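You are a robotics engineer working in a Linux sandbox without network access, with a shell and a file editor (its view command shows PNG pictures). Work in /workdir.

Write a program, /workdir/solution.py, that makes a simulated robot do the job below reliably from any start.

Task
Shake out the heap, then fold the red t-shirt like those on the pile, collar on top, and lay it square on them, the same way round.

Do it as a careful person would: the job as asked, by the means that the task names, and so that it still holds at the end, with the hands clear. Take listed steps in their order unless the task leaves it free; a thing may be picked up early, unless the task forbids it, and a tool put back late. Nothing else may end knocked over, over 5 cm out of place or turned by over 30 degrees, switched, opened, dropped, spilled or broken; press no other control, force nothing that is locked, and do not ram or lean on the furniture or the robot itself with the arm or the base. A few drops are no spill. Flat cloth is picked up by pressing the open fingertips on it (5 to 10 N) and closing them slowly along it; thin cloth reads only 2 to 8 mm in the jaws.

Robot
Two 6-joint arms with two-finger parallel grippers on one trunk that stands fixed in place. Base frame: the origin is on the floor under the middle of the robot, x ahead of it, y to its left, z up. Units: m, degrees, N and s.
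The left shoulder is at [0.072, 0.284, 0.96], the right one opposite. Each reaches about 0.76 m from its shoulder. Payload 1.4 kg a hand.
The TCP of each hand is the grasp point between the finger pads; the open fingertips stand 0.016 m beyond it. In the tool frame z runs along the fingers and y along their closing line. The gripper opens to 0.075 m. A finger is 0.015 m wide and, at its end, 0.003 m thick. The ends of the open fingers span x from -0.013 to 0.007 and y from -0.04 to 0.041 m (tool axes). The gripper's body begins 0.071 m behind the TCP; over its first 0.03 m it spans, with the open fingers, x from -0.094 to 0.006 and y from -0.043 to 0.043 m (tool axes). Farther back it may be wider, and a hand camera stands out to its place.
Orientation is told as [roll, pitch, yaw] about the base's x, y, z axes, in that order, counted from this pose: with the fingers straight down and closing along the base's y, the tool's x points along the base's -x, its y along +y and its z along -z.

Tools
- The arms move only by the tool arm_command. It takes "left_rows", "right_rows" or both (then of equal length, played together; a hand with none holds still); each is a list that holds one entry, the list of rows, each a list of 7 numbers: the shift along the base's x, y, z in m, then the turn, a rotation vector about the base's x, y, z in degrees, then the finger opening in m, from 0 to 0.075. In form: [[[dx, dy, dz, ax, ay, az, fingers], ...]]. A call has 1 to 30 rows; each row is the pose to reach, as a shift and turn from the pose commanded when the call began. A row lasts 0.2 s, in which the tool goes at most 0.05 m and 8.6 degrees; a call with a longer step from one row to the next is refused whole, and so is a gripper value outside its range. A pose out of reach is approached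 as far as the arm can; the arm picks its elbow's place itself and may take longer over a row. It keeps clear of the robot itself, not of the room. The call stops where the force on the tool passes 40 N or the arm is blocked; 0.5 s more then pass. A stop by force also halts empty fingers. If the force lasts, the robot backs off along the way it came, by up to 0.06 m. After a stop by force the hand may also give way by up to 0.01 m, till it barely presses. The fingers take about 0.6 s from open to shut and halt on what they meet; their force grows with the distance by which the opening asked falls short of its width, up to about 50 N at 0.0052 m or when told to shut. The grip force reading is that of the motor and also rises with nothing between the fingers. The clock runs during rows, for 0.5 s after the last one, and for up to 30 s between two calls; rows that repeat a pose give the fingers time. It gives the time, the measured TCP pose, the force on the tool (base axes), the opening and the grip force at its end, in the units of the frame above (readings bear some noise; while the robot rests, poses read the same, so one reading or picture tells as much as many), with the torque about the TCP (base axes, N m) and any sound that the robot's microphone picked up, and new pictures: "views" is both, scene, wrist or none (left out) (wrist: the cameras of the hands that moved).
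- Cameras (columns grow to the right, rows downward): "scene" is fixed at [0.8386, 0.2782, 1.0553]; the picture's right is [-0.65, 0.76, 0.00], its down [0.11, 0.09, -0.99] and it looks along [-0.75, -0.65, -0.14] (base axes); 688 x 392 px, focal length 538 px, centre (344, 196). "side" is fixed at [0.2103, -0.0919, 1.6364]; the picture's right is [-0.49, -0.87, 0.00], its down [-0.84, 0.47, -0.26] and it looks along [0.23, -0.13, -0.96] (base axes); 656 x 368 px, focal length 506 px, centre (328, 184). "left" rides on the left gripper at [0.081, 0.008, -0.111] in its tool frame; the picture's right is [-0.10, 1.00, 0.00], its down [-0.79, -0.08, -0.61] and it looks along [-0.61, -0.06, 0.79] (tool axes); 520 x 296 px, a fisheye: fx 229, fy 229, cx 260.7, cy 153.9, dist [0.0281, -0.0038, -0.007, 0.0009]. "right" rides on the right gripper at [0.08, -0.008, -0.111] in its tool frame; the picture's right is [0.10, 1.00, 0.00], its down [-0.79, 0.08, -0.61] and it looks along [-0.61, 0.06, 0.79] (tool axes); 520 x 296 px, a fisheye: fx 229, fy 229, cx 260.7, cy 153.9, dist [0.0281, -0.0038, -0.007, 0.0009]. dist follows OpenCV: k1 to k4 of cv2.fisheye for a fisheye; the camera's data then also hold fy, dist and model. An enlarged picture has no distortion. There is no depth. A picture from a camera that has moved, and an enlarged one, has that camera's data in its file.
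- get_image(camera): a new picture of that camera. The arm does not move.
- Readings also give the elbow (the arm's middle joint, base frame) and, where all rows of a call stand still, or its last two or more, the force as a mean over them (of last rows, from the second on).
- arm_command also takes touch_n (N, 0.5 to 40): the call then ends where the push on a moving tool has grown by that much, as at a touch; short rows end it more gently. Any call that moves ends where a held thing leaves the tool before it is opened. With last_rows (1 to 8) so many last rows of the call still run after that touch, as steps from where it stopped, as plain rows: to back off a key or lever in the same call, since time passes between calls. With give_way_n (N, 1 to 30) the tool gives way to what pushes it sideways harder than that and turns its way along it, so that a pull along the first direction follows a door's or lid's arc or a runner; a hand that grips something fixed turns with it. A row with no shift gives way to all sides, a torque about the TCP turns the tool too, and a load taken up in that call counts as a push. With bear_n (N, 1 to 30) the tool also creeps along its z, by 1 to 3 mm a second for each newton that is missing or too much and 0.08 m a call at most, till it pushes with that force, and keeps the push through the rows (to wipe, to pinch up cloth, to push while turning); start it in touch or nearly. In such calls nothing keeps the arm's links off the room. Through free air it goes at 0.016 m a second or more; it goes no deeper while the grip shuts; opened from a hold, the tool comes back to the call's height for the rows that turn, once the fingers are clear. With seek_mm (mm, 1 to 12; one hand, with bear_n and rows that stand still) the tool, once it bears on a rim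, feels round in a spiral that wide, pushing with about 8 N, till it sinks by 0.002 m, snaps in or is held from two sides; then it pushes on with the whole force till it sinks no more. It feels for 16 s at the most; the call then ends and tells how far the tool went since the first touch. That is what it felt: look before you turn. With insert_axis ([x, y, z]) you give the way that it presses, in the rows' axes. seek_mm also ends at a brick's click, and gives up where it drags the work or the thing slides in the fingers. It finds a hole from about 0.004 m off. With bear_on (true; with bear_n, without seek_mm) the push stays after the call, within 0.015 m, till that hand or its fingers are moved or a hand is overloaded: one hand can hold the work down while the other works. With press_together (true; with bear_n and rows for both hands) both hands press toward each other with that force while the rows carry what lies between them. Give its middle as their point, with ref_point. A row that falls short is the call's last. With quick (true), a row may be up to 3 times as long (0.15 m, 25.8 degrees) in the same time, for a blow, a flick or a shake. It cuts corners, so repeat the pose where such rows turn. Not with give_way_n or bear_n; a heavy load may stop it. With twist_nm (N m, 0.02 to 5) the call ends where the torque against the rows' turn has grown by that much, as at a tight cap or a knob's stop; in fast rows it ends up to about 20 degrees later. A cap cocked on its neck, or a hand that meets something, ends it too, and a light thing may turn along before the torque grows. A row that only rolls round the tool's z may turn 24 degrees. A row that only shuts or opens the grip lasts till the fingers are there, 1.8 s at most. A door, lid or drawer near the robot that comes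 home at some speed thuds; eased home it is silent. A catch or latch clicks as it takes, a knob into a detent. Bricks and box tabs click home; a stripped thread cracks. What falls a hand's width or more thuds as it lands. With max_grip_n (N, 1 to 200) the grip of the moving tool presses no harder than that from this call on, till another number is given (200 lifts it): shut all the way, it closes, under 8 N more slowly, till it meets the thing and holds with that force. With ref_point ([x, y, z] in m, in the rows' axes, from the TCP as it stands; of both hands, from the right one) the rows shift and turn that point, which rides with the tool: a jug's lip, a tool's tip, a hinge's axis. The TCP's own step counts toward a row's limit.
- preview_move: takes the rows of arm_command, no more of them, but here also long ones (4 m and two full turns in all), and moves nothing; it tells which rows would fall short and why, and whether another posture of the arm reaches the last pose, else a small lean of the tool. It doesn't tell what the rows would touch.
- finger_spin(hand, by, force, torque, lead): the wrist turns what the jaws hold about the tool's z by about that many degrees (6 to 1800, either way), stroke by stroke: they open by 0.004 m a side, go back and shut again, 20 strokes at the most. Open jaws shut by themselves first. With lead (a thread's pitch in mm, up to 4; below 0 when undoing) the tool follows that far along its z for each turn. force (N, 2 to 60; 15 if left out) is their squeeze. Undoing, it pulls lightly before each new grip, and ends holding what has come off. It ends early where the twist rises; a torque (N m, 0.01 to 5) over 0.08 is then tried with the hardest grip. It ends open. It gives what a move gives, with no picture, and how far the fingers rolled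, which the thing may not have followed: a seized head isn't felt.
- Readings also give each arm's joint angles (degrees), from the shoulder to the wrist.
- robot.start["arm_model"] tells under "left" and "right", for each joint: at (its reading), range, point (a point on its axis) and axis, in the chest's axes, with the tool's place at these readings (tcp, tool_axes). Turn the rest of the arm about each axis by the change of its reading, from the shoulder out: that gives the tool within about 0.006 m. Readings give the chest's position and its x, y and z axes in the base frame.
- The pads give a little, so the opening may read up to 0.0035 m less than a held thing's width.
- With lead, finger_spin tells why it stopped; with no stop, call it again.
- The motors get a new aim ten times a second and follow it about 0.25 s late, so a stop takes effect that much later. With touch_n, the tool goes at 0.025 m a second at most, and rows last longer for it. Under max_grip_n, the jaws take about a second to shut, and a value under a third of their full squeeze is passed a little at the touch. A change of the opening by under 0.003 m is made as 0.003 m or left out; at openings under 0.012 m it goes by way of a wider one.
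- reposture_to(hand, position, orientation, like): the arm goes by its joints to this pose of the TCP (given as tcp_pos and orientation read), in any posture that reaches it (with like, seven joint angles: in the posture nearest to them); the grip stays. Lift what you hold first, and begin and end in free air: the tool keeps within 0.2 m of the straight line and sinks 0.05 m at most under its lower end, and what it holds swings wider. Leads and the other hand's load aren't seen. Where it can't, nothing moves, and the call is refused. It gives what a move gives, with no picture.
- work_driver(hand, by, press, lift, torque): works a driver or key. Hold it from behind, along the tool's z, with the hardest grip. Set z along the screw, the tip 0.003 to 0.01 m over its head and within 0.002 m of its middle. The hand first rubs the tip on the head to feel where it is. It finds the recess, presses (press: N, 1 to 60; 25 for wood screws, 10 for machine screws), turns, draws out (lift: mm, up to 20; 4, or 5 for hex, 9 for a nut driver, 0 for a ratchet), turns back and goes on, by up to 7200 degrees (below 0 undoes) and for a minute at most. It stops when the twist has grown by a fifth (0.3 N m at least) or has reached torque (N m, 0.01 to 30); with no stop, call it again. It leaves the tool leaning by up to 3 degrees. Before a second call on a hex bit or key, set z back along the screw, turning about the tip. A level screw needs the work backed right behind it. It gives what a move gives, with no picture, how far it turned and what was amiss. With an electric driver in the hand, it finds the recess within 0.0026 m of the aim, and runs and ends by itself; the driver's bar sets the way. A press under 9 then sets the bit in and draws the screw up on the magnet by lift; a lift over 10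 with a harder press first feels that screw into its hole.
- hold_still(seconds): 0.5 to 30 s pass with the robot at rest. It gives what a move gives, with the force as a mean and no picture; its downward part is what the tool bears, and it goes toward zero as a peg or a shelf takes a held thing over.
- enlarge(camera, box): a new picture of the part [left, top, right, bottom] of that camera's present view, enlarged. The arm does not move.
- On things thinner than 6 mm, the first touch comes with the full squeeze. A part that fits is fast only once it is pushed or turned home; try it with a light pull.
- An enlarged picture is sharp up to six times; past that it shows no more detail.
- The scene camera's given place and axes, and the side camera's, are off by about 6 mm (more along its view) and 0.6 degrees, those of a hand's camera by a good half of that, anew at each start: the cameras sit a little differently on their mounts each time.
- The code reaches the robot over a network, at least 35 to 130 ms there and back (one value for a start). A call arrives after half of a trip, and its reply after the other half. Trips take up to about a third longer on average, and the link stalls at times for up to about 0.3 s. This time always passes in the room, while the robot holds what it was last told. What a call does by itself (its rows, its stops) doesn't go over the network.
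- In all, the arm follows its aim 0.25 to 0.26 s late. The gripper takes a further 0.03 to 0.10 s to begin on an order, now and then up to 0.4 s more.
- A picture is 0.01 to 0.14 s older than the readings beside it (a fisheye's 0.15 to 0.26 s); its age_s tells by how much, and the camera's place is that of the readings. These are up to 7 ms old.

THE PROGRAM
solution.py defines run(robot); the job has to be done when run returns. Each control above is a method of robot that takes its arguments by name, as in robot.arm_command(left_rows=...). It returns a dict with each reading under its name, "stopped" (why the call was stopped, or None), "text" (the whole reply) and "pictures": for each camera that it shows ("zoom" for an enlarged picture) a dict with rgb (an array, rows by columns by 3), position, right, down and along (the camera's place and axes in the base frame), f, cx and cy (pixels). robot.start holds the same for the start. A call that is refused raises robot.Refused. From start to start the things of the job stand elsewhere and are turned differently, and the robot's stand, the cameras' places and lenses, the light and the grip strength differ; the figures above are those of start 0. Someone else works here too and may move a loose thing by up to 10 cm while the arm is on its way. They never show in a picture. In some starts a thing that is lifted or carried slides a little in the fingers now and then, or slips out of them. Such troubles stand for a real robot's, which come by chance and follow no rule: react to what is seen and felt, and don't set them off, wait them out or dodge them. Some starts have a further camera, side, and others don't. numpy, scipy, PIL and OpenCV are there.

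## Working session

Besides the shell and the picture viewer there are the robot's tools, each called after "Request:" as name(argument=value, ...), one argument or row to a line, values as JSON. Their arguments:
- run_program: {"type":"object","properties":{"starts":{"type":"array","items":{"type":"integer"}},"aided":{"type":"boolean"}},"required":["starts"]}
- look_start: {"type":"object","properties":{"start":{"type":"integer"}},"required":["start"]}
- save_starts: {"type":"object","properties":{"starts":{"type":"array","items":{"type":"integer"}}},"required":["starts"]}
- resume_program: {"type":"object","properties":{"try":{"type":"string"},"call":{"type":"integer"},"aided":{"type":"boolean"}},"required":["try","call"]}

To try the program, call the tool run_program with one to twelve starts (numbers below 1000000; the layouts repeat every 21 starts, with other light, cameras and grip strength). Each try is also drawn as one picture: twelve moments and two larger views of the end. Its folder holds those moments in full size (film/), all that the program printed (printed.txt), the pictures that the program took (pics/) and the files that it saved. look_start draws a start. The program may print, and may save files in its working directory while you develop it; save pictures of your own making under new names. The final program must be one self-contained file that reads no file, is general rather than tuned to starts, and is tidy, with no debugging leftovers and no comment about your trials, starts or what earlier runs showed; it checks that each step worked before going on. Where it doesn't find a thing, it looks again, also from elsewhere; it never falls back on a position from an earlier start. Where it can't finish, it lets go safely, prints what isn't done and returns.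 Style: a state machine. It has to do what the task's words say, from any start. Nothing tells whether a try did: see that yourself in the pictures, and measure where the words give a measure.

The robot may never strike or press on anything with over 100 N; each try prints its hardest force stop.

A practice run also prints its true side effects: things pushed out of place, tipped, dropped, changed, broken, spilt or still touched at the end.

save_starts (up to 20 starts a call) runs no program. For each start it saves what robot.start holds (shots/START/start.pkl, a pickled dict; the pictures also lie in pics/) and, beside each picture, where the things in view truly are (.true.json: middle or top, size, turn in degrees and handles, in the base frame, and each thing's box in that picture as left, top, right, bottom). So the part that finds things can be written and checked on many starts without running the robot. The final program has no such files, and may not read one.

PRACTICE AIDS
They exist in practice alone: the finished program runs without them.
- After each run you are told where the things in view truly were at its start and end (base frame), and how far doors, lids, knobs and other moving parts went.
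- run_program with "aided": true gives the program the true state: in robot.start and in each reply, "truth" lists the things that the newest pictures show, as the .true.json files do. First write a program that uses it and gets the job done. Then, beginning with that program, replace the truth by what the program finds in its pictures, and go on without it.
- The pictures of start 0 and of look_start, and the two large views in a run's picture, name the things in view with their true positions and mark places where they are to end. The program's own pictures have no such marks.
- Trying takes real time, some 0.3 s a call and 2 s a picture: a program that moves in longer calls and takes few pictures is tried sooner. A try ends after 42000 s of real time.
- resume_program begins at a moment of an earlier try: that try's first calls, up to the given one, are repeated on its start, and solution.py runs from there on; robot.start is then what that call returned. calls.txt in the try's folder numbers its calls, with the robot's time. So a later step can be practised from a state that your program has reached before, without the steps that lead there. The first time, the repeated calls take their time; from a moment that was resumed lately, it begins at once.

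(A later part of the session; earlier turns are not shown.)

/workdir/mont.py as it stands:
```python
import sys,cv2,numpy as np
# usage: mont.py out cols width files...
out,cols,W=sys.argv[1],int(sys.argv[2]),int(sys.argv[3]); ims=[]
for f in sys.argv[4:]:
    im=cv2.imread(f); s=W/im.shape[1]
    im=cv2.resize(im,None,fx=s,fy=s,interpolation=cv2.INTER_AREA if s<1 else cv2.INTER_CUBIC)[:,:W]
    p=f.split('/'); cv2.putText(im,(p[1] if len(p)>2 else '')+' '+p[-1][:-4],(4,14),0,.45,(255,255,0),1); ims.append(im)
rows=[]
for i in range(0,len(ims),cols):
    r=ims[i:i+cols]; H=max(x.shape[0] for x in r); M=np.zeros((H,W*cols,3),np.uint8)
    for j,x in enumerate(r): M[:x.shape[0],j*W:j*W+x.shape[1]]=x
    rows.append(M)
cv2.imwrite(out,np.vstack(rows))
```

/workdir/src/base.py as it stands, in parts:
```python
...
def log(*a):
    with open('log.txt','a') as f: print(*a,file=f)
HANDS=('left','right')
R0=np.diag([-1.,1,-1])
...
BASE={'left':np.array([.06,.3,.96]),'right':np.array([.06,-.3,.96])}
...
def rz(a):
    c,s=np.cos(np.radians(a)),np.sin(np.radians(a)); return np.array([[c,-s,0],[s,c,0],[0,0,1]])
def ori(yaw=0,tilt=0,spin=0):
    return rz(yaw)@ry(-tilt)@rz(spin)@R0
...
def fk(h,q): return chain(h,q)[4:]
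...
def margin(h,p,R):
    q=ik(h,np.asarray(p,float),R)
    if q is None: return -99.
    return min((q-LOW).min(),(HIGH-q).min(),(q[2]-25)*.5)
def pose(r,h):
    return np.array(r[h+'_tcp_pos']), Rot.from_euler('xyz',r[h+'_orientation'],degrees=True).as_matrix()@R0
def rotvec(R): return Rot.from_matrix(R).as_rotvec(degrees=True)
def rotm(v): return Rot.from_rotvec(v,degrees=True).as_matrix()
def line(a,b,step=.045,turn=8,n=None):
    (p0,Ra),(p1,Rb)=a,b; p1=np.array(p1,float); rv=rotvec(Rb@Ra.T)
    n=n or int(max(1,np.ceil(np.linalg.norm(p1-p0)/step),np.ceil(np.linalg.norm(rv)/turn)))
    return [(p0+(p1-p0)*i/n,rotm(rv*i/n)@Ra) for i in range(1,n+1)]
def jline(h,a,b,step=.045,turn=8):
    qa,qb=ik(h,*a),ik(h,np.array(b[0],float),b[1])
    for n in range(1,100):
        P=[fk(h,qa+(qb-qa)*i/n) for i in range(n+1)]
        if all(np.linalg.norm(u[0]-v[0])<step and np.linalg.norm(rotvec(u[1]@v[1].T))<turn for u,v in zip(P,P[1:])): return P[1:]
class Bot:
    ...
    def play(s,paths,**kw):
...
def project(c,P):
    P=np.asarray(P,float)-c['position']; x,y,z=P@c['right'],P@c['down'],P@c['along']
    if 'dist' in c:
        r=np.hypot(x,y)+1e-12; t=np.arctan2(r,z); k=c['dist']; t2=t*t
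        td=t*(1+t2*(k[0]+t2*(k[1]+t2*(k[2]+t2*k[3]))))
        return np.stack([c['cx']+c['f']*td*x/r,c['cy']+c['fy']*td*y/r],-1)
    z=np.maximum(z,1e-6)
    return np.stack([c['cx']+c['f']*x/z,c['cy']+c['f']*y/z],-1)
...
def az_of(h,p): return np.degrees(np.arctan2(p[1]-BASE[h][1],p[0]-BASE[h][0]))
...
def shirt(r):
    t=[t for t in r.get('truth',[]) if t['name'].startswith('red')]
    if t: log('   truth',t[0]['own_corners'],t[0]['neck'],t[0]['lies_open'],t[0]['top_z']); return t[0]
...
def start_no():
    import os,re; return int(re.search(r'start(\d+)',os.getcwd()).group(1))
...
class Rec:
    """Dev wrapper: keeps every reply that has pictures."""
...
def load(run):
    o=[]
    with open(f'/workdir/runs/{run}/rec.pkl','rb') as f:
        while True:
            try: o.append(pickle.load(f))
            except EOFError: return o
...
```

View /workdir/view/a.jpg

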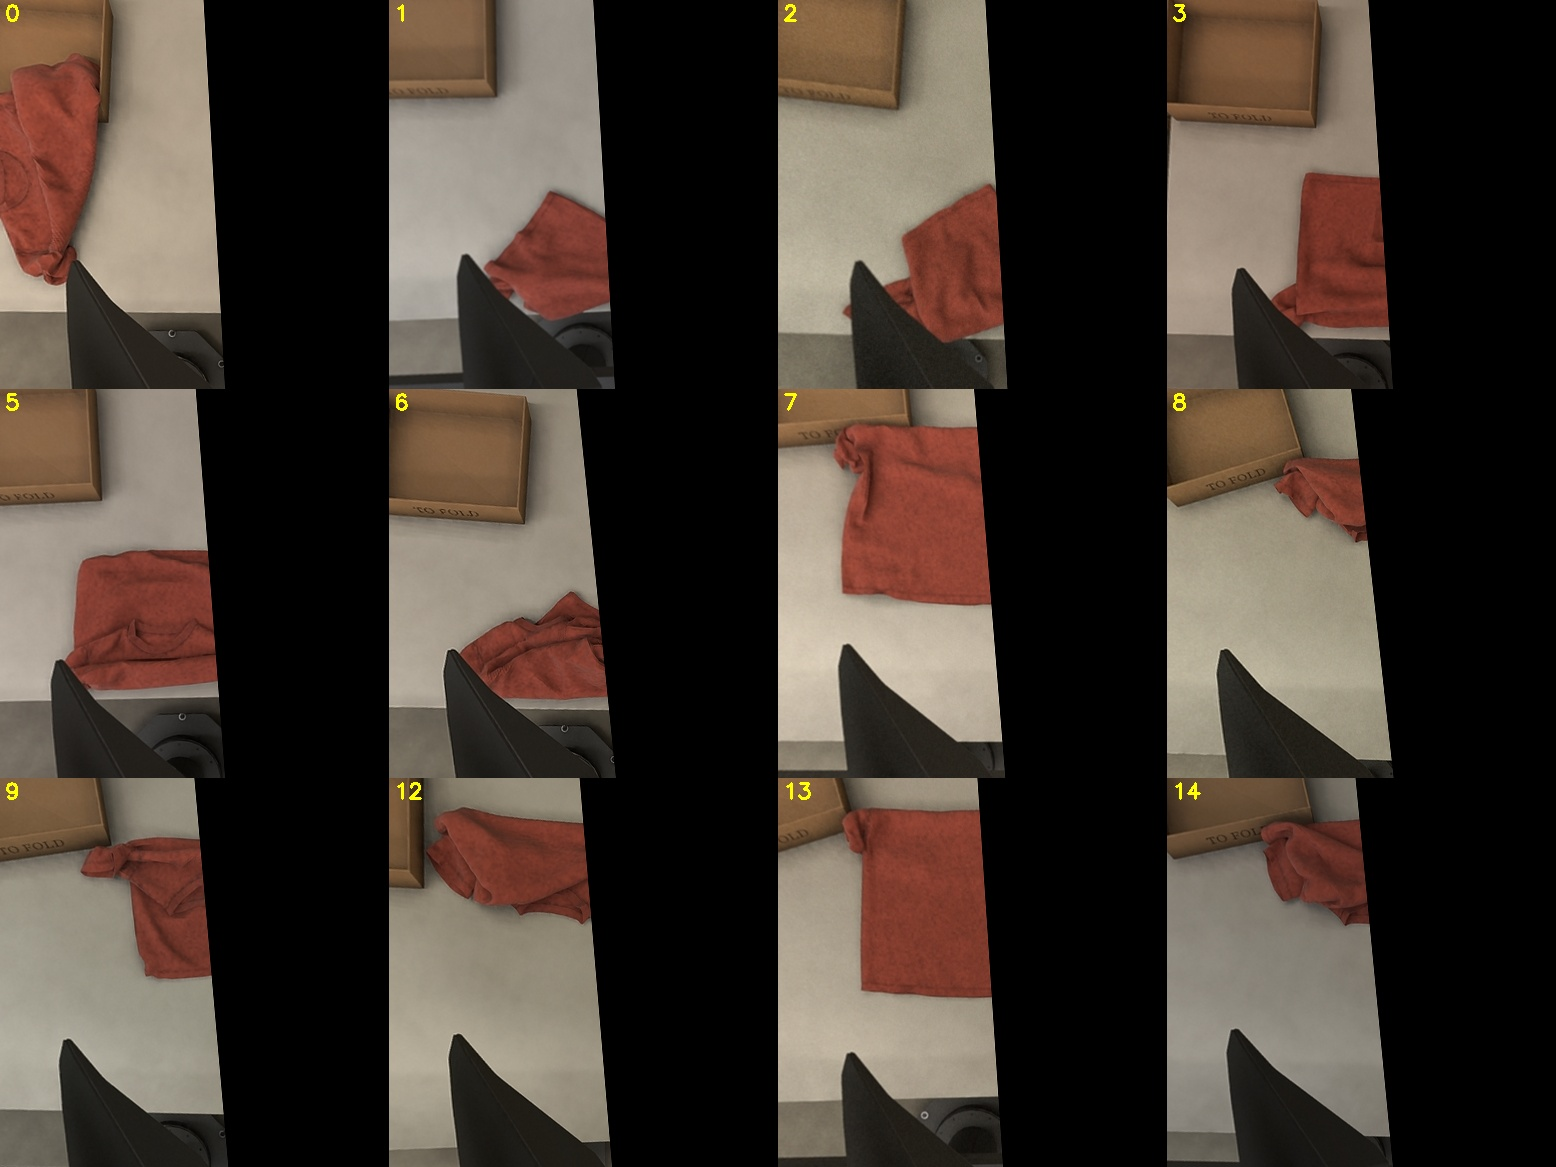

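```bash
cd /workdir; python3 mont.py view/a.jpg 3 520 runs/008_start13/pics/028_right.png runs/008_start13/pics/028_left.png runs/008_start13/pics/028_scene.png runs/008_start13/pics/021_scene.png runs/008_start13/pics/021_left.png runs/008_start13/pics/030_side.png runs/008_start3/pics/028_right.png runs/008_start7/pics/028_right.png runs/008_start5/pics/028_right.png; python3 - <<'E'
import sys,json,glob; sys.path.insert(0,'/workdir/src')
from base import *
for n in range(21):
    T={}
    for f in glob.glob(f'/workdir/shots/{n}/pics/*.true.json'):
        for t in json.load(open(f))['things']: T[t['name']]=t
    import os
    if os.path.exists(f'runs/008_start{n}'):
        for _,_,_,r in load(f'008_start{n}')[:3]:
            for t in r.get('truth',[]): T[t['name']]=t
    y=[t for k,t in T.items() if 'yellow' in k]
    if not y: print(n,list(T)); continue
    y=y[0]; c=np.array(y['centre']); a=y['yaw']+90; R=rz(a)
    pts={k:c+R@[u*.1145,v*.0945,0] for k,(u,v) in dict(near=(-1,0),far=(1,0),left=(0,1),NL=(-1,1),FL=(1,1),NR=(-1,-1),C=(0,0)).items()}
    print(n,c[:2],'ax %.0f az %.0f'%(a,az_of('right',c)),{k:round(float(np.hypot(*(p-BASE['right'])[:2])),2) for k,p in pts.items()})
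print(y)
E
cat runs/008_start13/log.txt | cut -c1-170 | tail -24
```

```text
0 ['red t-shirt', 'cardboard flat']
1 ['red t-shirt', 'cardboard flat']
2 ['red t-shirt', 'cardboard flat']
3 ['red t-shirt', 'cardboard flat']
4 ['red t-shirt']
5 ['red t-shirt', 'cardboard flat']
6 ['red t-shirt', 'cardboard flat']
7 ['red t-shirt', 'cardboard flat']
8 [ 0.401 -0.653] ax -20 az -46 {'near': 0.39, 'far': 0.6, 'left': 0.46, 'NL': 0.35, 'FL': 0.57, 'NR': 0.45, 'C': 0.49}
9 ['red t-shirt', 'cardboard flat']
10 ['red t-shirt']
11 ['red t-shirt', 'cardboard flat']
12 [ 0.437 -0.66 ] ax 22 az -44 {'near': 0.49, 'far': 0.58, 'left': 0.44, 'NL': 0.39, 'FL': 0.5, 'NR': 0.58, 'C': 0.52}
13 ['red t-shirt', 'cardboard flat']
14 [ 0.455 -0.719] ax -15 az -47 {'near': 0.48, 'far': 0.68, 'left': 0.53, 'NL': 0.43, 'FL': 0.64, 'NR': 0.55, 'C': 0.58}
15 [ 0.534 -0.721] ax 18 az -42 {'near': 0.58, 'far': 0.7, 'left': 0.55, 'NL': 0.5, 'FL': 0.63, 'NR': 0.67, 'C': 0.63}
16 ['red t-shirt', 'cardboard flat']
17 ['red t-shirt', 'cardboard flat']
18 ['red t-shirt']
19 ['red t-shirt', 'cardboard flat']
20 ['red t-shirt', 'cardboard flat']
[]
t44.2 r cmd [ 0.42 -0.31  1.1 ] err [ 1.  1. -8.] [ 0.   0.9 -0. ] F [-0.3, -1.0, -1.8] w 0.0024 50.8 real 112 
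t46.3 l cmd [0.45 0.2  1.28] err [  2.  -8. -10.] [ 0.6  1.8 -1.1] F [-0.8, -1.6, -3.8] w 0.0064 8.6 real 72 
t46.3 r cmd [ 0.45 -0.2   1.28] err [-1.  1. -5.] [0.3 0.9 0.4] F [-2.2, 0.2, -1.0] w 0.0024 51.6 real 72 
   truth [[0.454, 0.169, 1.012], [0.435, -0.104, 1.003], [0.468, -0.195, 1.272], [0.453, 0.188, 1.255]] [0.487, 0.022, 1.167] 0.16 1.302
t47.6 l cmd [0.45 0.3  1.28] err [  -1. -106.   -7.] [  0.2   1.6 -16.2] F [0.6, -0.3, 1.0] w 0.0064 7.7 real 39 stopped in row 2 (left hand): the force on the tool chang
t47.6 r cmd [ 0.45 -0.3   1.28] err [ -2. 102.  -5.] [ 0.6  0.9 15.7] F [-1.1, 0.0, -0.5] w 0.0024 50.9 real 39 stopped in row 2 (left hand): the force on the tool change
   truth [[0.45, 0.171, 1.014], [0.436, -0.099, 1.003], [0.467, -0.192, 1.272], [0.45, 0.19, 1.258]] [0.482, 0.026, 1.167] 0.17 1.302
w 0.19105
t50.0 l cmd [0.24  0.131 1.2  ] err [2. 4. 3.] [ 0.1 -0.9  0.8] F [1.3, 0.4, 1.2] w 0.0064 7.3 real 58 
t50.0 r cmd [ 0.24  -0.251  1.2  ] err [ 1. -3.  0.] [ 0.3 -0.5 -1.1] F [0.6, -0.2, 0.7] w 0.0024 50.8 real 58 
   truth [[0.25, 0.117, 0.917], [0.272, -0.177, 0.899], [0.257, -0.249, 1.194], [0.238, 0.131, 1.185]] [0.259, -0.04, 1.076] 0.17 1.222
t51.7 l cmd [0.24  0.131 1.   ] err [2. 3. 2.] [ 0.3 -0.7  1. ] F [-0.6, -3.2, 2.1] w 0.0064 7.7 real 37 
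t51.7 r cmd [ 0.24  -0.251  1.   ] err [-1. -4. -0.] [-0.6  0.  -0.6] F [-0.2, -2.2, -0.8] w 0.0024 51.3 real 37 
t53.7 l cmd [0.45  0.131 0.82 ] err [-4.  2. -1.] [ 0.7  0.  -0.4] F [-1.9, -1.0, 0.7] w 0.0064 7.8 real 49 
t53.7 r cmd [ 0.45  -0.251  0.82 ] err [-3. -1. -1.] [-0.5  0.2  0.6] F [-4.8, 0.9, 1.3] w 0.0024 50.9 real 49 
t55.9 l cmd [0.7   0.131 0.785] err [ 3. -5. 14.] [ 0.  -1.6 -0.3] F [-8.8, 2.2, 4.5] w 0.006 7.7 real 44 
t55.9 r cmd [ 0.7   -0.251  0.785] err [1. 1. 4.] [-0.7 -0.7  0.2] F [-9.0, 0.2, 1.9] w 0.0024 50.4 real 44 
t57.1 l cmd [0.7   0.131 0.785] err [ 4. -6. 16.] [-0.4 -1.9 -0.2] F [-2.3, -0.7, 1.9] w 0.0496 0.0 real 22 
t57.1 r cmd [ 0.7   -0.251  0.785] err [ 2. -2.  5.] [-0.8 -0.7 -0.1] F [-4.7, 0.1, 0.9] w 0.05 0.1 real 22 
t58.4 l cmd [0.656 0.143 0.864] err [ 5. -1.  4.] [ 0.3 -1.2  0.6] F [3.1, -1.2, -0.8] w 0.0496 0.1 real 19 
t58.4 r cmd [ 0.654 -0.255  0.864] err [ 5. -1. -2.] [-0.8 -0.6 -0.2] F [3.9, 0.3, -1.3] w 0.05 0.0 real 19 
t63.0 l cmd [0.373 0.355 1.208] err [ 6.  4. -2.] [ 1.2 -0.1  0.9] F [0.9, -0.9, -2.0] w 0.0744 0.1 real 11 
t63.0 r cmd [ 0.313 -0.019  1.29 ] err [ 3. -1. -1.] [0.7 0.3 0.1] F [-0.5, -1.1, -2.4] w 0.0752 0.0 real 11 
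   truth [[0.444, 0.137, 0.747], [0.424, -0.182, 0.749], [0.723, -0.261, 0.744], [0.702, 0.131, 0.765]] [0.631, -0.035, 0.742] 0.7 0.791[ WARN:0@0.076] global loadsave.cpp:275 findDecoder imread_('runs/008_start3/pics/028_right.png'): can't open/read file: check file path/integrity
Traceback (most recent call last):
  File "/workdir/mont.py", line 5, in <module>
    im=cv2.imread(f); s=W/im.shape[1]
                          ^^^^^^^^
AttributeError: 'NoneType' object has no attribute 'shape'
```

View /workdir/view/a.jpg

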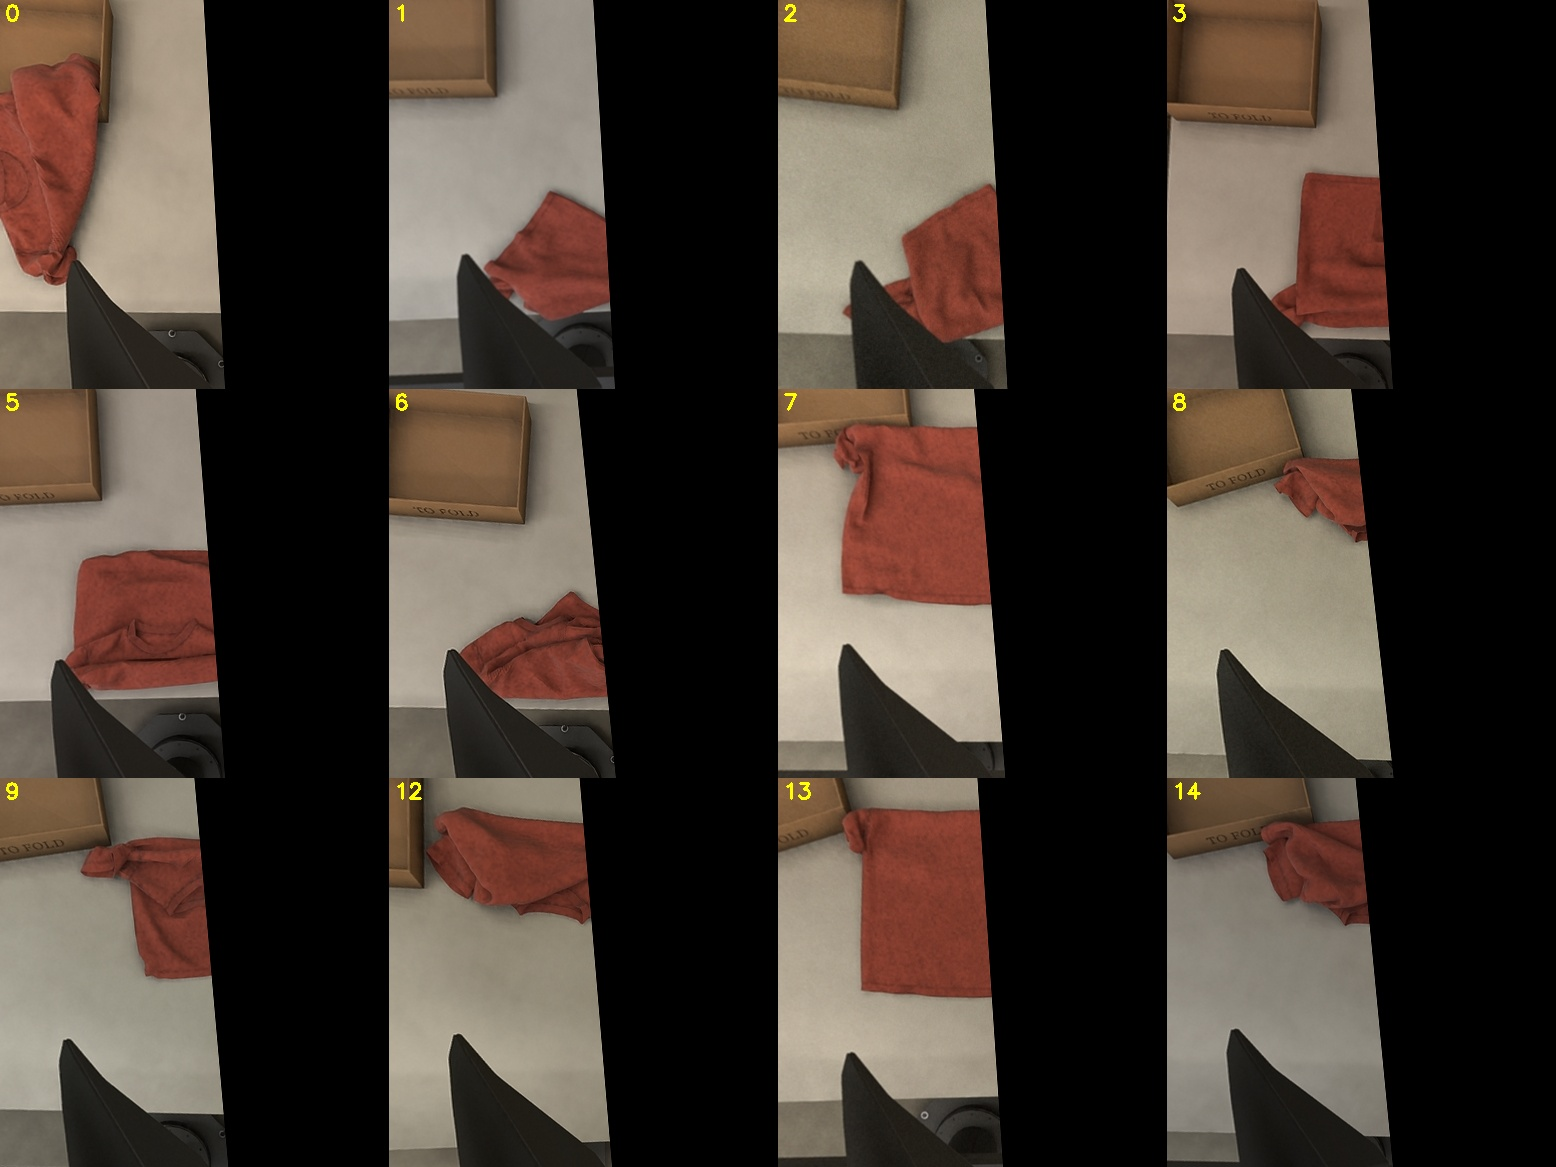

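```bash
cd /workdir; cat > show.py <<'E'
"""show.py cols width run:call:cam ...   (call may be negative or * for all; cam may be *) -> view/a.jpg"""
import sys; sys.path.insert(0,'/workdir/src')
from base import *
cols,W=int(sys.argv[1]),int(sys.argv[2]); ims=[]; cache={}
for spec in sys.argv[3:]:
    run,call,cam=spec.split(':'); L=cache.setdefault(run,None) or load(run); cache[run]=L
    S=[(n,k,c) for n,_,_,r in L for k,c in r.get('pictures',{}).items() if cam=='*' or k in cam.split(',')]
    if call!='*':
        S=[s for x in call.split(',') for s in([S[int(x)]] if int(x)<0 else [s for s in S if s[0]==int(x)])]
    for n,k,c in S:
        im=c['rgb'][...,::-1].copy(); s=W/im.shape[1]
        im=cv2.resize(im,None,fx=s,fy=s,interpolation=cv2.INTER_AREA if s<1 else cv2.INTER_CUBIC)[:,:W]
        cv2.putText(im,f'{run} {n} {k}',(4,14),0,.45,(255,255,0),1); ims.append(im)
rows=[]
for i in range(0,len(ims),cols):
    r=ims[i:i+cols]; H=max(x.shape[0] for x in r); M=np.zeros((H,W*cols,3),np.uint8)
    for j,x in enumerate(r): M[:x.shape[0],j*W:j*W+x.shape[1]]=x
    rows.append(M)
cv2.imwrite('/workdir/view/a.jpg',np.vstack(rows))
E
python3 show.py 3 520 008_start13:22:* 008_start13:15:scene,left 008_start13:24:side 008_start3:-1:right 008_start7:-1:right 008_start5:-1:right; for n in 3 5 7 13; do grep -h "0.45 .*0.2 *1.28" runs/008_start$n/log.txt | cut -c1-140; tail -1 runs/008_start$n/calls.txt; done
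python3 - <<'E'
import sys,json,glob,pickle; sys.path.insert(0,'/workdir/src')
from base import *
for n in range(21):
    T={}
    for f in glob.glob(f'/workdir/shots/{n}/pics/*.true.json'):
        for t in json.load(open(f))['things']: T[t['name']]=t
    import os
    if n<12:
        for r in pickle.load(open(f'runs/006_start{n}/log.pkl','rb')):
            for t in r.get('truth',[]): T[t['name']]=t
    if os.path.exists(f'runs/008_start{n}'):
        for _,_,_,r in load(f'008_start{n}')[:3]:
            for t in r.get('truth',[]): T[t['name']]=t
    y=[t for k,t in T.items() if 'yellow' in k or 'blue' in k]
    if not y: print(n,list(T)); continue
    y=y[0]; c=np.array(y['centre']); a=y['yaw']+90; R=rz(a)
    pts={k:c+R@[u*.1145,v*.0945,0] for k,(u,v) in dict(near=(-1,0),far=(1,0),left=(0,1),NL=(-1,1),FL=(1,1),NR=(-1,-1),C=(0,0)).items()}
    print(n,c[:2],'ax %.0f az %.0f'%(a,az_of('right',c)),{k:round(float(np.hypot(*(p-BASE['right'])[:2])),2) for k,p in pts.items()},T['red t-shirt']['centre'])
E
```

```text
t47.1 l cmd [0.45 0.2  1.28] err [  0. -19. -12.] [-0.3  2.1 -5.1] F [-0.2, -4.3, -2.3] w 0.0041 51.1 real 79 
t47.1 r cmd [ 0.45 -0.2   1.28] err [-5. 15. -6.] [1.6 1.2 3.6] F [0.0, 3.6, 0.0] w 0.0067 19.8 real 79 
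23 62.5 s get_image
t36.6 l cmd [0.45 0.2  1.28] err [ -2. -14.  -9.] [ 0.5  1.3 -3.2] F [-0.1, -3.8, 1.2] w 0.0049 54.7 real 99 
t36.6 r cmd [ 0.45 -0.2   1.28] err [-3.  5. -7.] [0.8 1.2 1.7] F [-2.9, 1.0, -5.9] w 0.0024 55.1 real 99 
23 52.4 s get_image
t43.3 l cmd [0.45 0.2  1.28] err [ -8.  11. -57.] [ 2.1  8.2 -2.9] F [0.3, -3.0, 0.5] w 0.0028 51.5 real 81 
t43.3 r cmd [ 0.45 -0.2   1.28] err [ -6.  10. -17.] [0.6 1.6 2.4] F [0.4, 2.1, 1.2] w 0.0046 7.7 real 81 
24 60.7 s get_image
t46.3 l cmd [0.45 0.2  1.28] err [  2.  -8. -10.] [ 0.6  1.8 -1.1] F [-0.8, -1.6, -3.8] w 0.0064 8.6 real 72 
t46.3 r cmd [ 0.45 -0.2   1.28] err [-1.  1. -5.] [0.3 0.9 0.4] F [-2.2, 0.2, -1.0] w 0.0024 51.6 real 72 
24 63.3 s get_image
0 [ 0.468 -0.65 ] ax 2 az -41 {'near': 0.46, 'far': 0.63, 'left': 0.48, 'NL': 0.39, 'FL': 0.58, 'NR': 0.54, 'C': 0.54} [0.406, -0.313, 0.774]
1 [ 0.466 -0.735] ax 20 az -47 {'near': 0.56, 'far': 0.65, 'left': 0.51, 'NL': 0.47, 'FL': 0.57, 'NR': 0.65, 'C': 0.6} [0.344, -0.327, 0.774]
2 [ 0.556 -0.815] ax -31 az -46 {'near': 0.61, 'far': 0.83, 'left': 0.7, 'NL': 0.58, 'FL': 0.81, 'NR': 0.64, 'C': 0.72} [0.344, -0.377, 0.774]
3 [ 0.557 -0.794] ax 27 az -45 {'near': 0.67, 'far': 0.74, 'left': 0.61, 'NL': 0.58, 'FL': 0.66, 'NR': 0.77, 'C': 0.7} [0.344, -0.377, 0.774]
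4 [ 0.556 -0.779] ax 20 az -44 {'near': 0.65, 'far': 0.75, 'left': 0.61, 'NL': 0.56, 'FL': 0.67, 'NR': 0.74, 'C': 0.69} [0.456, -0.313, 0.774]
5 [ 0.502 -0.759] ax 28 az -46 {'near': 0.62, 'far': 0.68, 'left': 0.55, 'NL': 0.52, 'FL': 0.59, 'NR': 0.71, 'C': 0.64} [0.406, -0.313, 0.774]
6 [ 0.523 -0.758] ax 17 az -45 {'near': 0.61, 'far': 0.71, 'left': 0.57, 'NL': 0.52, 'FL': 0.64, 'NR': 0.7, 'C': 0.65} [0.406, -0.363, 0.774]
7 [ 0.463 -0.747] ax -11 az -48 {'near': 0.51, 'far': 0.7, 'left': 0.55, 'NL': 0.45, 'FL': 0.65, 'NR': 0.59, 'C': 0.6} [0.306, -0.363, 0.774]
8 [ 0.401 -0.653] ax -20 az -46 {'near': 0.39, 'far': 0.6, 'left': 0.46, 'NL': 0.35, 'FL': 0.57, 'NR': 0.45, 'C': 0.49} [0.294, -0.327, 0.774]
9 [ 0.624 -0.702] ax -24 az -35 {'near': 0.58, 'far': 0.81, 'left': 0.68, 'NL': 0.57, 'FL': 0.79, 'NR': 0.61, 'C': 0.69} [0.344, -0.327, 0.774]
10 [ 0.553 -0.8  ] ax -7 az -45 {'near': 0.62, 'far': 0.8, 'left': 0.65, 'NL': 0.55, 'FL': 0.75, 'NR': 0.69, 'C': 0.7} [0.444, -0.327, 0.774]
11 [ 0.682 -0.698] ax 4 az -33 {'near': 0.65, 'far': 0.83, 'left': 0.69, 'NL': 0.59, 'FL': 0.79, 'NR': 0.72, 'C': 0.74} [0.406, -0.313, 0.774]
12 [ 0.437 -0.66 ] ax 22 az -44 {'near': 0.49, 'far': 0.58, 'left': 0.44, 'NL': 0.39, 'FL': 0.5, 'NR': 0.58, 'C': 0.52} [0.294, -0.277, 0.774]
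13 ['red t-shirt', 'cardboard flat']
14 [ 0.455 -0.719] ax -15 az -47 {'near': 0.48, 'far': 0.68, 'left': 0.53, 'NL': 0.43, 'FL': 0.64, 'NR': 0.55, 'C': 0.58} [0.294, -0.377, 0.774]
15 [ 0.534 -0.721] ax 18 az -42 {'near': 0.58, 'far': 0.7, 'left': 0.55, 'NL': 0.5, 'FL': 0.63, 'NR': 0.67, 'C': 0.63} [0.294, -0.277, 0.774]
16 ['red t-shirt', 'cardboard flat']
17 ['red t-shirt', 'cardboard flat']
18 ['red t-shirt']
19 ['red t-shirt', 'cardboard flat']
20 ['red t-shirt', 'cardboard flat']
```

View /workdir/view/a.jpg

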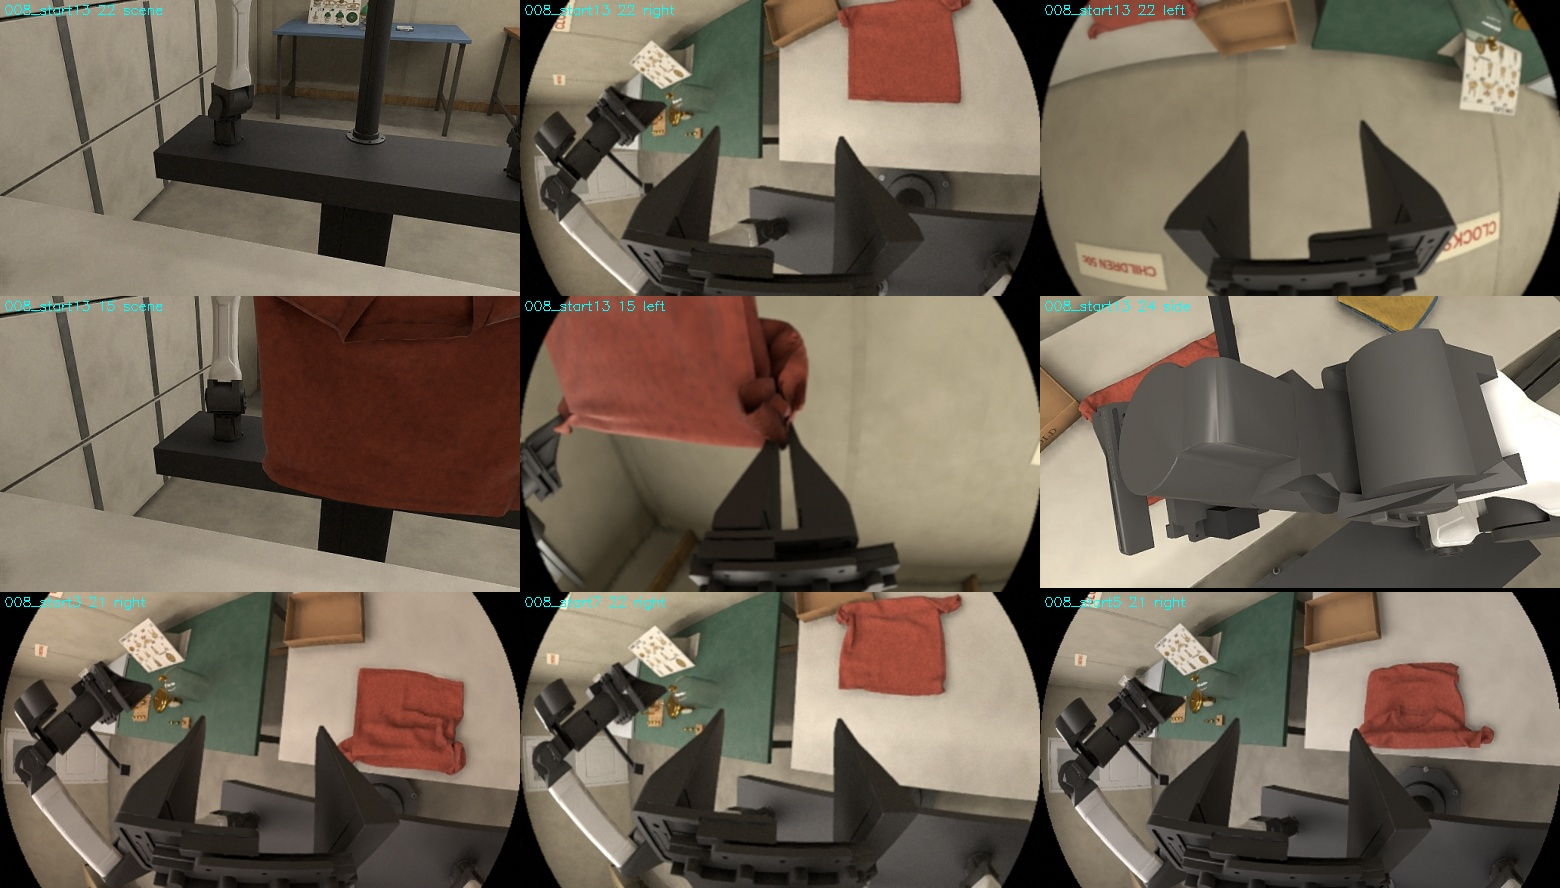

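```bash
cd /workdir; cat >> src/base.py <<'E'
# ---- primitives
def reach(h,p,yaw=0,want=0,m=4,lo=-30,hi=110):
    p=np.array(p,float)
    for t in sorted(range(lo,hi+1,2),key=lambda t:abs(t-want)):
        if margin(h,p,ori(yaw,t))>m: return p,ori(yaw,t)
    raise ValueError(f'no reach {h} {p} {yaw}')
class Plan:
    """rows for both hands, built segment by segment"""
    def __init__(s,b,hands=HANDS):
        s.b=b; s.P={h:[] for h in hands}; s.at=dict(b.cmd); s.g=dict(b.g)
    def to(s,T,g=None,step=.045,turn=8,n=None,joint=False):
        T={h:(np.array(t[0],float),t[1]) for h,t in T.items()}
        S={h:(jline(h,s.at[h],t,step,turn) if joint else line(s.at[h],t,step,turn)) for h,t in T.items()}
        n=n or max(map(len,S.values()))
        for h in s.P:
            if h in T:
                Q=S[h]+[S[h][-1]]*(n-len(S[h])) if joint else line(s.at[h],T[h],n=n)
                g0=s.g[h]; g1=g0 if g is None else g
                s.P[h]+=[(*w,g0+(g1-g0)*(i+1)/n) for i,w in enumerate(Q)]; s.at[h]=T[h]; s.g[h]=g1
            else: s.P[h]+=[(*s.at[h],s.g[h])]*n
        return s
    def by(s,d,hands=None,**kw): return s.to({h:(s.at[h][0]+d,s.at[h][1]) for h in hands or s.P},**kw)
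    def run(s,**kw):
        r=s.b.play(s.P,**kw); s.__init__(s.b,list(s.P)); return r
def pinch(b,T,op=.04,z=.748,views=None,lift=.04):
    """T: hand -> (point, R)"""
    T={h:(np.array([p[0],p[1],.742])-R[:,2]*.016+[0,0,z-.758],R) for h,(p,R) in T.items()}
    P=Plan(b,list(T)); P.g={h:op for h in T}
    P.to({h:(p+[0,0,.06],R) for h,(p,R) in T.items()},joint=True)
    P.to(T,step=.025).by([0,0,-.001]).run(views=views)
    P.by([0,0,.002],g=.014,n=3).by([0,0,.001],g=0.,n=1).by([0,0,.003],n=3).by([0,0,lift],step=.02)
    return P.run(views=views)
def release(b,hands=HANDS,back=.05,g=.035):
    P=Plan(b,hands); P.by([0,0,.001],g=g,n=1).by([0,0,.002],n=2)
    P.to({h:(P.at[h][0]-P.at[h][1][:,2]*back+[0,0,.03],P.at[h][1]) for h in hands},step=.03); return P
VIEW={'right':fk('right',[61,5,45,82,106,-112]),'left':fk('left',[72,8,38,82,106,-114])}
AWAY={'left':fk('left',[-10,0,55,82,90,0]),'right':fk('right',[-10,0,55,82,90,0])}
def zoom_on(robot,c,name,box,z=.745):
    uv=project(c,[[x,y,z] for x in box[:2] for y in box[2:]]); lo=np.clip(uv.min(0),0,[500,280]); hi=np.clip(uv.max(0),20,[520,296])
    return robot.enlarge(camera=name,box=[int(v) for v in(*lo,*hi)])
def survey(b,P=None):
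    P=P or Plan(b); P.g={h:.075 for h in HANDS}
    P.to({'left':AWAY['left'],'right':VIEW['right']},joint=True).by([0,0,0],n=1); r=P.run(views='both')
    zoom_on(b.robot,r['pictures']['right'],'right',(.22,.8,-.35,.2)); return shirt(r)
E
python3 - <<'E'
import sys,json,glob,pickle; sys.path.insert(0,'/workdir/src')
from base import *
for n in (3,5,7,13):
    for _,_,_,r in load(f'008_start{n}')[:3]:
        for t in r.get('truth',[]):
            if t['name'].startswith('red'): c=t['centre']
    print(n,c)
E
cat > solution.py <<'E'
import sys,pickle; sys.path.insert(0,'/workdir/src')
from base import *
def run(robot):
    robot=Rec(robot); b=Bot(robot); n=start_no(); log('real',time.time())
    edge={13:.25,7:.2,3:.25,5:.3}[n]
    s=shirt(robot.start); C=np.array(s['own_corners']); cs=np.array(s['centre'])
    hem=sorted(C[:2],key=lambda p:-p[1]); sl=sorted(C[2:],key=lambda p:-p[1])
    A=dict(zip(HANDS,hem if n!=7 else [hem[1],sl[1]])); T={}
    for h,a in A.items():
        d=(cs-a)[:2]; T[h]=reach(h,[*(a[:2]+np.sign(d)*[.012,.008]),.757],0,m=4)
    pinch(b,T,views='wrist')
    w=.148 if n!=7 else .165; y0=-.07; L=.46 if n!=7 else .5
    def at(x,z,t): return {'left':reach('left',[x,y0+w,z],0,t),'right':reach('right',[x,y0-w,z],0,t)}
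    P=Plan(b); P.to(at(.5,1.0,40)).to(at(.5,.76+L,70)).run(views='both'); shirt(b.r)
    for d in(.05,-.1,.1,-.1,.05): P.by([d,0,0],n=1)
    P.by([0,0,0],n=3).run(quick=True,views='both'); shirt(b.r)
    if n in(13,5):
        P.to(at(.67,.74+L,85)).by([0,0,0],n=1).to(at(edge+.02,.772,10),step=.035).run(views='both')
    else:
        P.to(at(.25,.74+L,60)).by([0,0,0],n=1).to(at(.27,.66+L,50)).to(at(.5,.86,40),step=.035).to(at(.68,.772,44),step=.035).run(views='both')
    survey(b,release(b)); log('real',time.time())
E
cat > fake.py <<'E'
"""Kinematic stand-in to catch crashes and unreachable rows: python3 fake.py RUN:CALL | START ..."""
import sys,os,pickle,runpy,re,json,glob; sys.path.insert(0,'/workdir/src')
from base import *
class Fake:
    class Refused(Exception): pass
    def __init__(s,spec):
        T={}
        if ':' in spec:
            run,c=spec.split(':'); L=load(run); L=L[:int(c)+1] if int(c)>=0 else L; s.start={}; pics={}
            for _,_,_,r in L:
                s.start.update(r); pics.update(r.get('pictures',{}))
                for t in r.get('truth',[]): T[t['name']]=t
            s.start['pictures']=pics
        else:
            n=int(spec); s.start=pickle.load(open(f'/workdir/shots/{n}/start.pkl','rb'))
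            for f in glob.glob(f'/workdir/shots/{n}/pics/*.true.json'):
                for t in json.load(open(f))['things']: T[t['name']]=t
            for r in pickle.load(open(f'/workdir/runs/006_start{n}/log.pkl','rb')) if n<12 else []:
                for t in r.get('truth',[]): T[t['name']]=t
        s.start['truth']=list(T.values()); s.start['stopped']=None; s.start['text']=''; s.r=dict(s.start); s.t0=s.r['t']; s.p={h:pose(s.r,h) for h in HANDS}
    def arm_command(s,**kw):
        r=s.r=dict(s.r)
        for h in HANDS:
            if h+'_rows' not in kw: continue
            rows=np.array(kw[h+'_rows'][0]); k=3 if kw.get('quick') else 1; prev=np.zeros(7)
            for w in rows:
                assert np.linalg.norm(w[:3]-prev[:3])<=.05*k and np.linalg.norm(rotvec(rotm(w[3:6])@rotm(prev[3:6]).T))<=8.6*k,('step',h); prev=w
            s.p[h]=p,R=(s.p[h][0]+w[:3],rotm(w[3:6])@s.p[h][1]); r[h+'_tcp_pos']=list(p); r[h+'_orientation']=list(Rot.from_matrix(R@R0).as_euler('xyz',degrees=True)); r[h+'_gripper_width']=max(w[6],.003)
        r['t']=r['t']+.2*len(rows)+.6; return r
    def __getattr__(s,n): return lambda **kw:s.r
for spec in sys.argv[1:]:
    n=re.search(r'(\d+)(:-?\d+)?$',spec).group(1); d=f'/tmp/fake_start{n}'; os.makedirs(d,exist_ok=True); os.chdir(d); os.system('rm -f *'); f=Fake(spec)
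    try: runpy.run_path('/workdir/solution.py')['run'](f)
    except Exception as e:
        import traceback; print(n,[l.strip()[:130] for l in traceback.format_exc().splitlines() if "solution" in l or "Error" in l][-2:])
    bad=[l for l in open('log.txt') if '!!' in l]; print(spec,'t %.0f'%(f.r['t']-f.t0),len(bad),bad[:1])
E
python3 fake.py 008_start13:22 008_start7:22 008_start3:21 008_start5:21
```

```text
3 [0.344, -0.377, 0.774]
5 [0.406, -0.313, 0.774]
7 [0.306, -0.363, 0.774]
13 [0.356, -0.263, 0.774]
008_start13:22 t 25 0 []
008_start7:22 t 26 2 ['!! margin left 0 [0.55  0.095 1.26 ] None\n']
008_start3:21 t 25 0 []
008_start5:21 t 25 0 []
```

```bash
cd /workdir; sed -i 's/at(.5,.76+L,70)/at(.47,.76+L,78)/' solution.py; python3 fake.py 008_start13:22 008_start7:22 008_start3:21 008_start5:21
```

```text
008_start13:22 t 25 0 []
008_start7:22 t 26 0 []
008_start3:21 t 25 0 []
008_start5:21 t 25 0 []
```

Request:
resume_program(
  try="008_start13",
  call=22,
  aided=true,
)

```text
start 13: the program ran to its end; ended at 89 s after 7 calls; force stops 0; side effects: none; picture: runs/009_start13/film.png
truly, at the start (base frame, m): red t-shirt middle [0.356, -0.263, 0.774], its own corners (two of the hem, then the upper outer ends) [[0.29, -0.264, 0.742], [0.337, -0.267, 0.742], [0.385, -0.357, 0.741], [0.307, -0.19, 0.741]], the middle of its top edge [0.429, -0.263, 0.747], 19% lying open; cardboard flat middle [0.487, 0.104, 0.767], turned -97.0 degrees
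truly, at the end (base frame, m): red t-shirt middle [0.45, -0.064, 0.747], its own corners (two of the hem, then the upper outer ends) [[0.246, 0.078, 0.746], [0.252, -0.225, 0.751], [0.546, -0.249, 0.742], [0.521, 0.088, 0.741]], the middle of its top edge [0.641, -0.048, 0.742], 86% lying open
```

Request:
resume_program(
  try="008_start7",
  call=22,
  aided=true,
)

```text
start 7: the program ran to its end; ended at 85 s after 7 calls; force stops 0; side effects: none; picture: runs/010_start7/film.png
truly, at the start (base frame, m): red t-shirt middle [0.306, -0.363, 0.774], its own corners (two of the hem, then the upper outer ends) [[0.24, -0.364, 0.742], [0.287, -0.367, 0.742], [0.335, -0.457, 0.741], [0.257, -0.29, 0.741]], the middle of its top edge [0.379, -0.363, 0.747], 19% lying open; cardboard flat middle [0.421, 0.017, 0.767], turned -108.0 degrees
truly, at the end (base frame, m): red t-shirt middle [0.646, -0.019, 0.75], its own corners (two of the hem, then the upper outer ends) [[0.479, 0.146, 0.742], [0.456, -0.153, 0.75], [0.745, -0.236, 0.748], [0.7, 0.147, 0.749]], the middle of its top edge [0.649, -0.03, 0.742], 63% lying open
```

```bash
cd /workdir; ls -dt runs/* | head -3; grep -h "^real" runs/009*/log.txt runs/010*/log.txt
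```

```text
runs/010_start7
runs/009_start13
runs/008_start1
real 1798471014.2360117
real 1798471269.2594945
real 1798471996.720284
real 1798472068.781439
```

```bash
cd /workdir; cut -c1-170 runs/009_start13/log.txt; cut -c1-170 runs/010_start7/log.txt | head -8; python3 show.py 4 400 '009_start13:1,2,3,4,5,6,7:*' '010_start7:1,2:*'
```

```text
real 1798471014.2360117
   truth [[0.444, 0.137, 0.747], [0.424, -0.182, 0.749], [0.723, -0.261, 0.744], [0.702, 0.131, 0.765]] [0.631, -0.035, 0.742] 0.7 0.791
t69.1 l cmd [0.456 0.129 0.747] err [-2.  1. 11.] [-0.2 -0.7 -0. ] F [-0.3, 0.9, 3.9] w 0.0396 0.0 real 22 
t69.1 r cmd [ 0.436 -0.174  0.747] err [ 3.  0. 10.] [-0.4 -0.5  1.1] F [-0.4, -0.8, 4.1] w 0.04 0.1 real 22 
t72.2 l cmd [0.456 0.129 0.793] err [-6. -4. -4.] [-0.9  0.3 -0.2] F [0.9, -2.3, -0.7] w 0.0024 51.8 real 51 
t72.2 r cmd [ 0.436 -0.174  0.793] err [-2.  2. -5.] [0.6 0.5 0.7] F [-0.2, 1.1, -2.7] w 0.0028 10.8 real 51 
t74.8 l cmd [0.47  0.078 1.22 ] err [ -4.  -5. -10.] [ 0.3  1.7 -0.8] F [3.0, -3.0, 1.5] w 0.0024 51.0 real 38 
t74.8 r cmd [ 0.47  -0.218  1.22 ] err [ -2.  -1. -10.] [-0.5  2.2  0.2] F [-0.7, 0.8, -3.7] w 0.0028 10.7 real 38 
   truth [[0.464, 0.069, 1.202], [0.472, -0.218, 1.196], [0.482, -0.251, 0.886], [0.454, 0.103, 0.921]] [0.476, -0.048, 0.827] 0.14 1.231
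t77.1 l cmd [0.47  0.078 1.22 ] err [-5. -1. -4.] [-0.3  0.5 -0.7] F [-1.9, 2.3, -2.1] w 0.0024 51.2 real 33 
t77.1 r cmd [ 0.47  -0.218  1.22 ] err [-5.  1.  0.] [-0.1  0.3  0.3] F [-0.7, 0.4, -0.9] w 0.0028 10.6 real 33 
   truth [[0.462, 0.072, 1.208], [0.469, -0.215, 1.208], [0.467, -0.233, 0.895], [0.467, 0.076, 0.92]] [0.5, -0.051, 0.832] 0.14 1.237
t82.3 l cmd [0.27  0.078 0.772] err [ 1. -5.  5.] [-1.4 -0.7 -0.1] F [1.3, -0.5, 2.2] w 0.0024 50.7 real 76 
t82.3 r cmd [ 0.27  -0.218  0.772] err [2. 0. 5.] [ 0.2 -0.5  0.5] F [0.8, 0.0, 1.6] w 0.0028 11.0 real 76 
t88.8 l cmd [0.373 0.355 1.208] err [-2. -1.  2.] [-0.2  0.2  0.4] F [0.8, -1.1, -0.8] w 0.0752 0.1 real 35 
t88.8 r cmd [ 0.313 -0.019  1.29 ] err [-0. -3.  2.] [ 0.3 -0.3  0.2] F [0.6, -1.9, -2.1] w 0.0748 0.1 real 35 
   truth [[0.246, 0.078, 0.746], [0.252, -0.225, 0.751], [0.546, -0.249, 0.742], [0.521, 0.088, 0.741]] [0.641, -0.048, 0.742] 0.86 0.771
real 1798471269.2594945
real 1798471996.720284
   truth [[0.463, 0.136, 0.742], [0.456, -0.159, 0.75], [0.745, -0.236, 0.748], [0.695, 0.142, 0.749]] [0.651, -0.032, 0.741] 0.63 0.794
t63.7 l cmd [ 0.458 -0.151  0.743] err [ 89. 194. 237.] [0.1 2.3 5.2] F [-5.0, 4.0, -2.0] w 0.0399 0.0 real 8  left hand out of reach, approached as far as the arm can: r
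t63.7 r cmd [ 0.721 -0.228  0.742] err [-94. 144. 270.] [-33.3  -5.   43.5] F [-8.2, -3.4, -2.7] w 0.0399 0.1 real 8  left hand out of reach, approached as far as the arm
!! margin left 8 [0.546 0.043 1.013] [ 32.112  56.281  16.959  75.257 111.877  31.04 ]
!! margin left 9 [0.546 0.043 1.026] None
!! margin right 9 [ 0.627 -0.084  1.058] [ 25.612  55.249  17.47   59.058  98.376 -36.986]
t66.8 l cmd [0.546 0.043 1.026] err [ 2. -3. -6.] [-1.  -1.4 -0.2] F [-4.8, 4.2, -1.6] w 0.0 39.9 real 6  left hand out of reach, approached as far as the arm can: row 10
```

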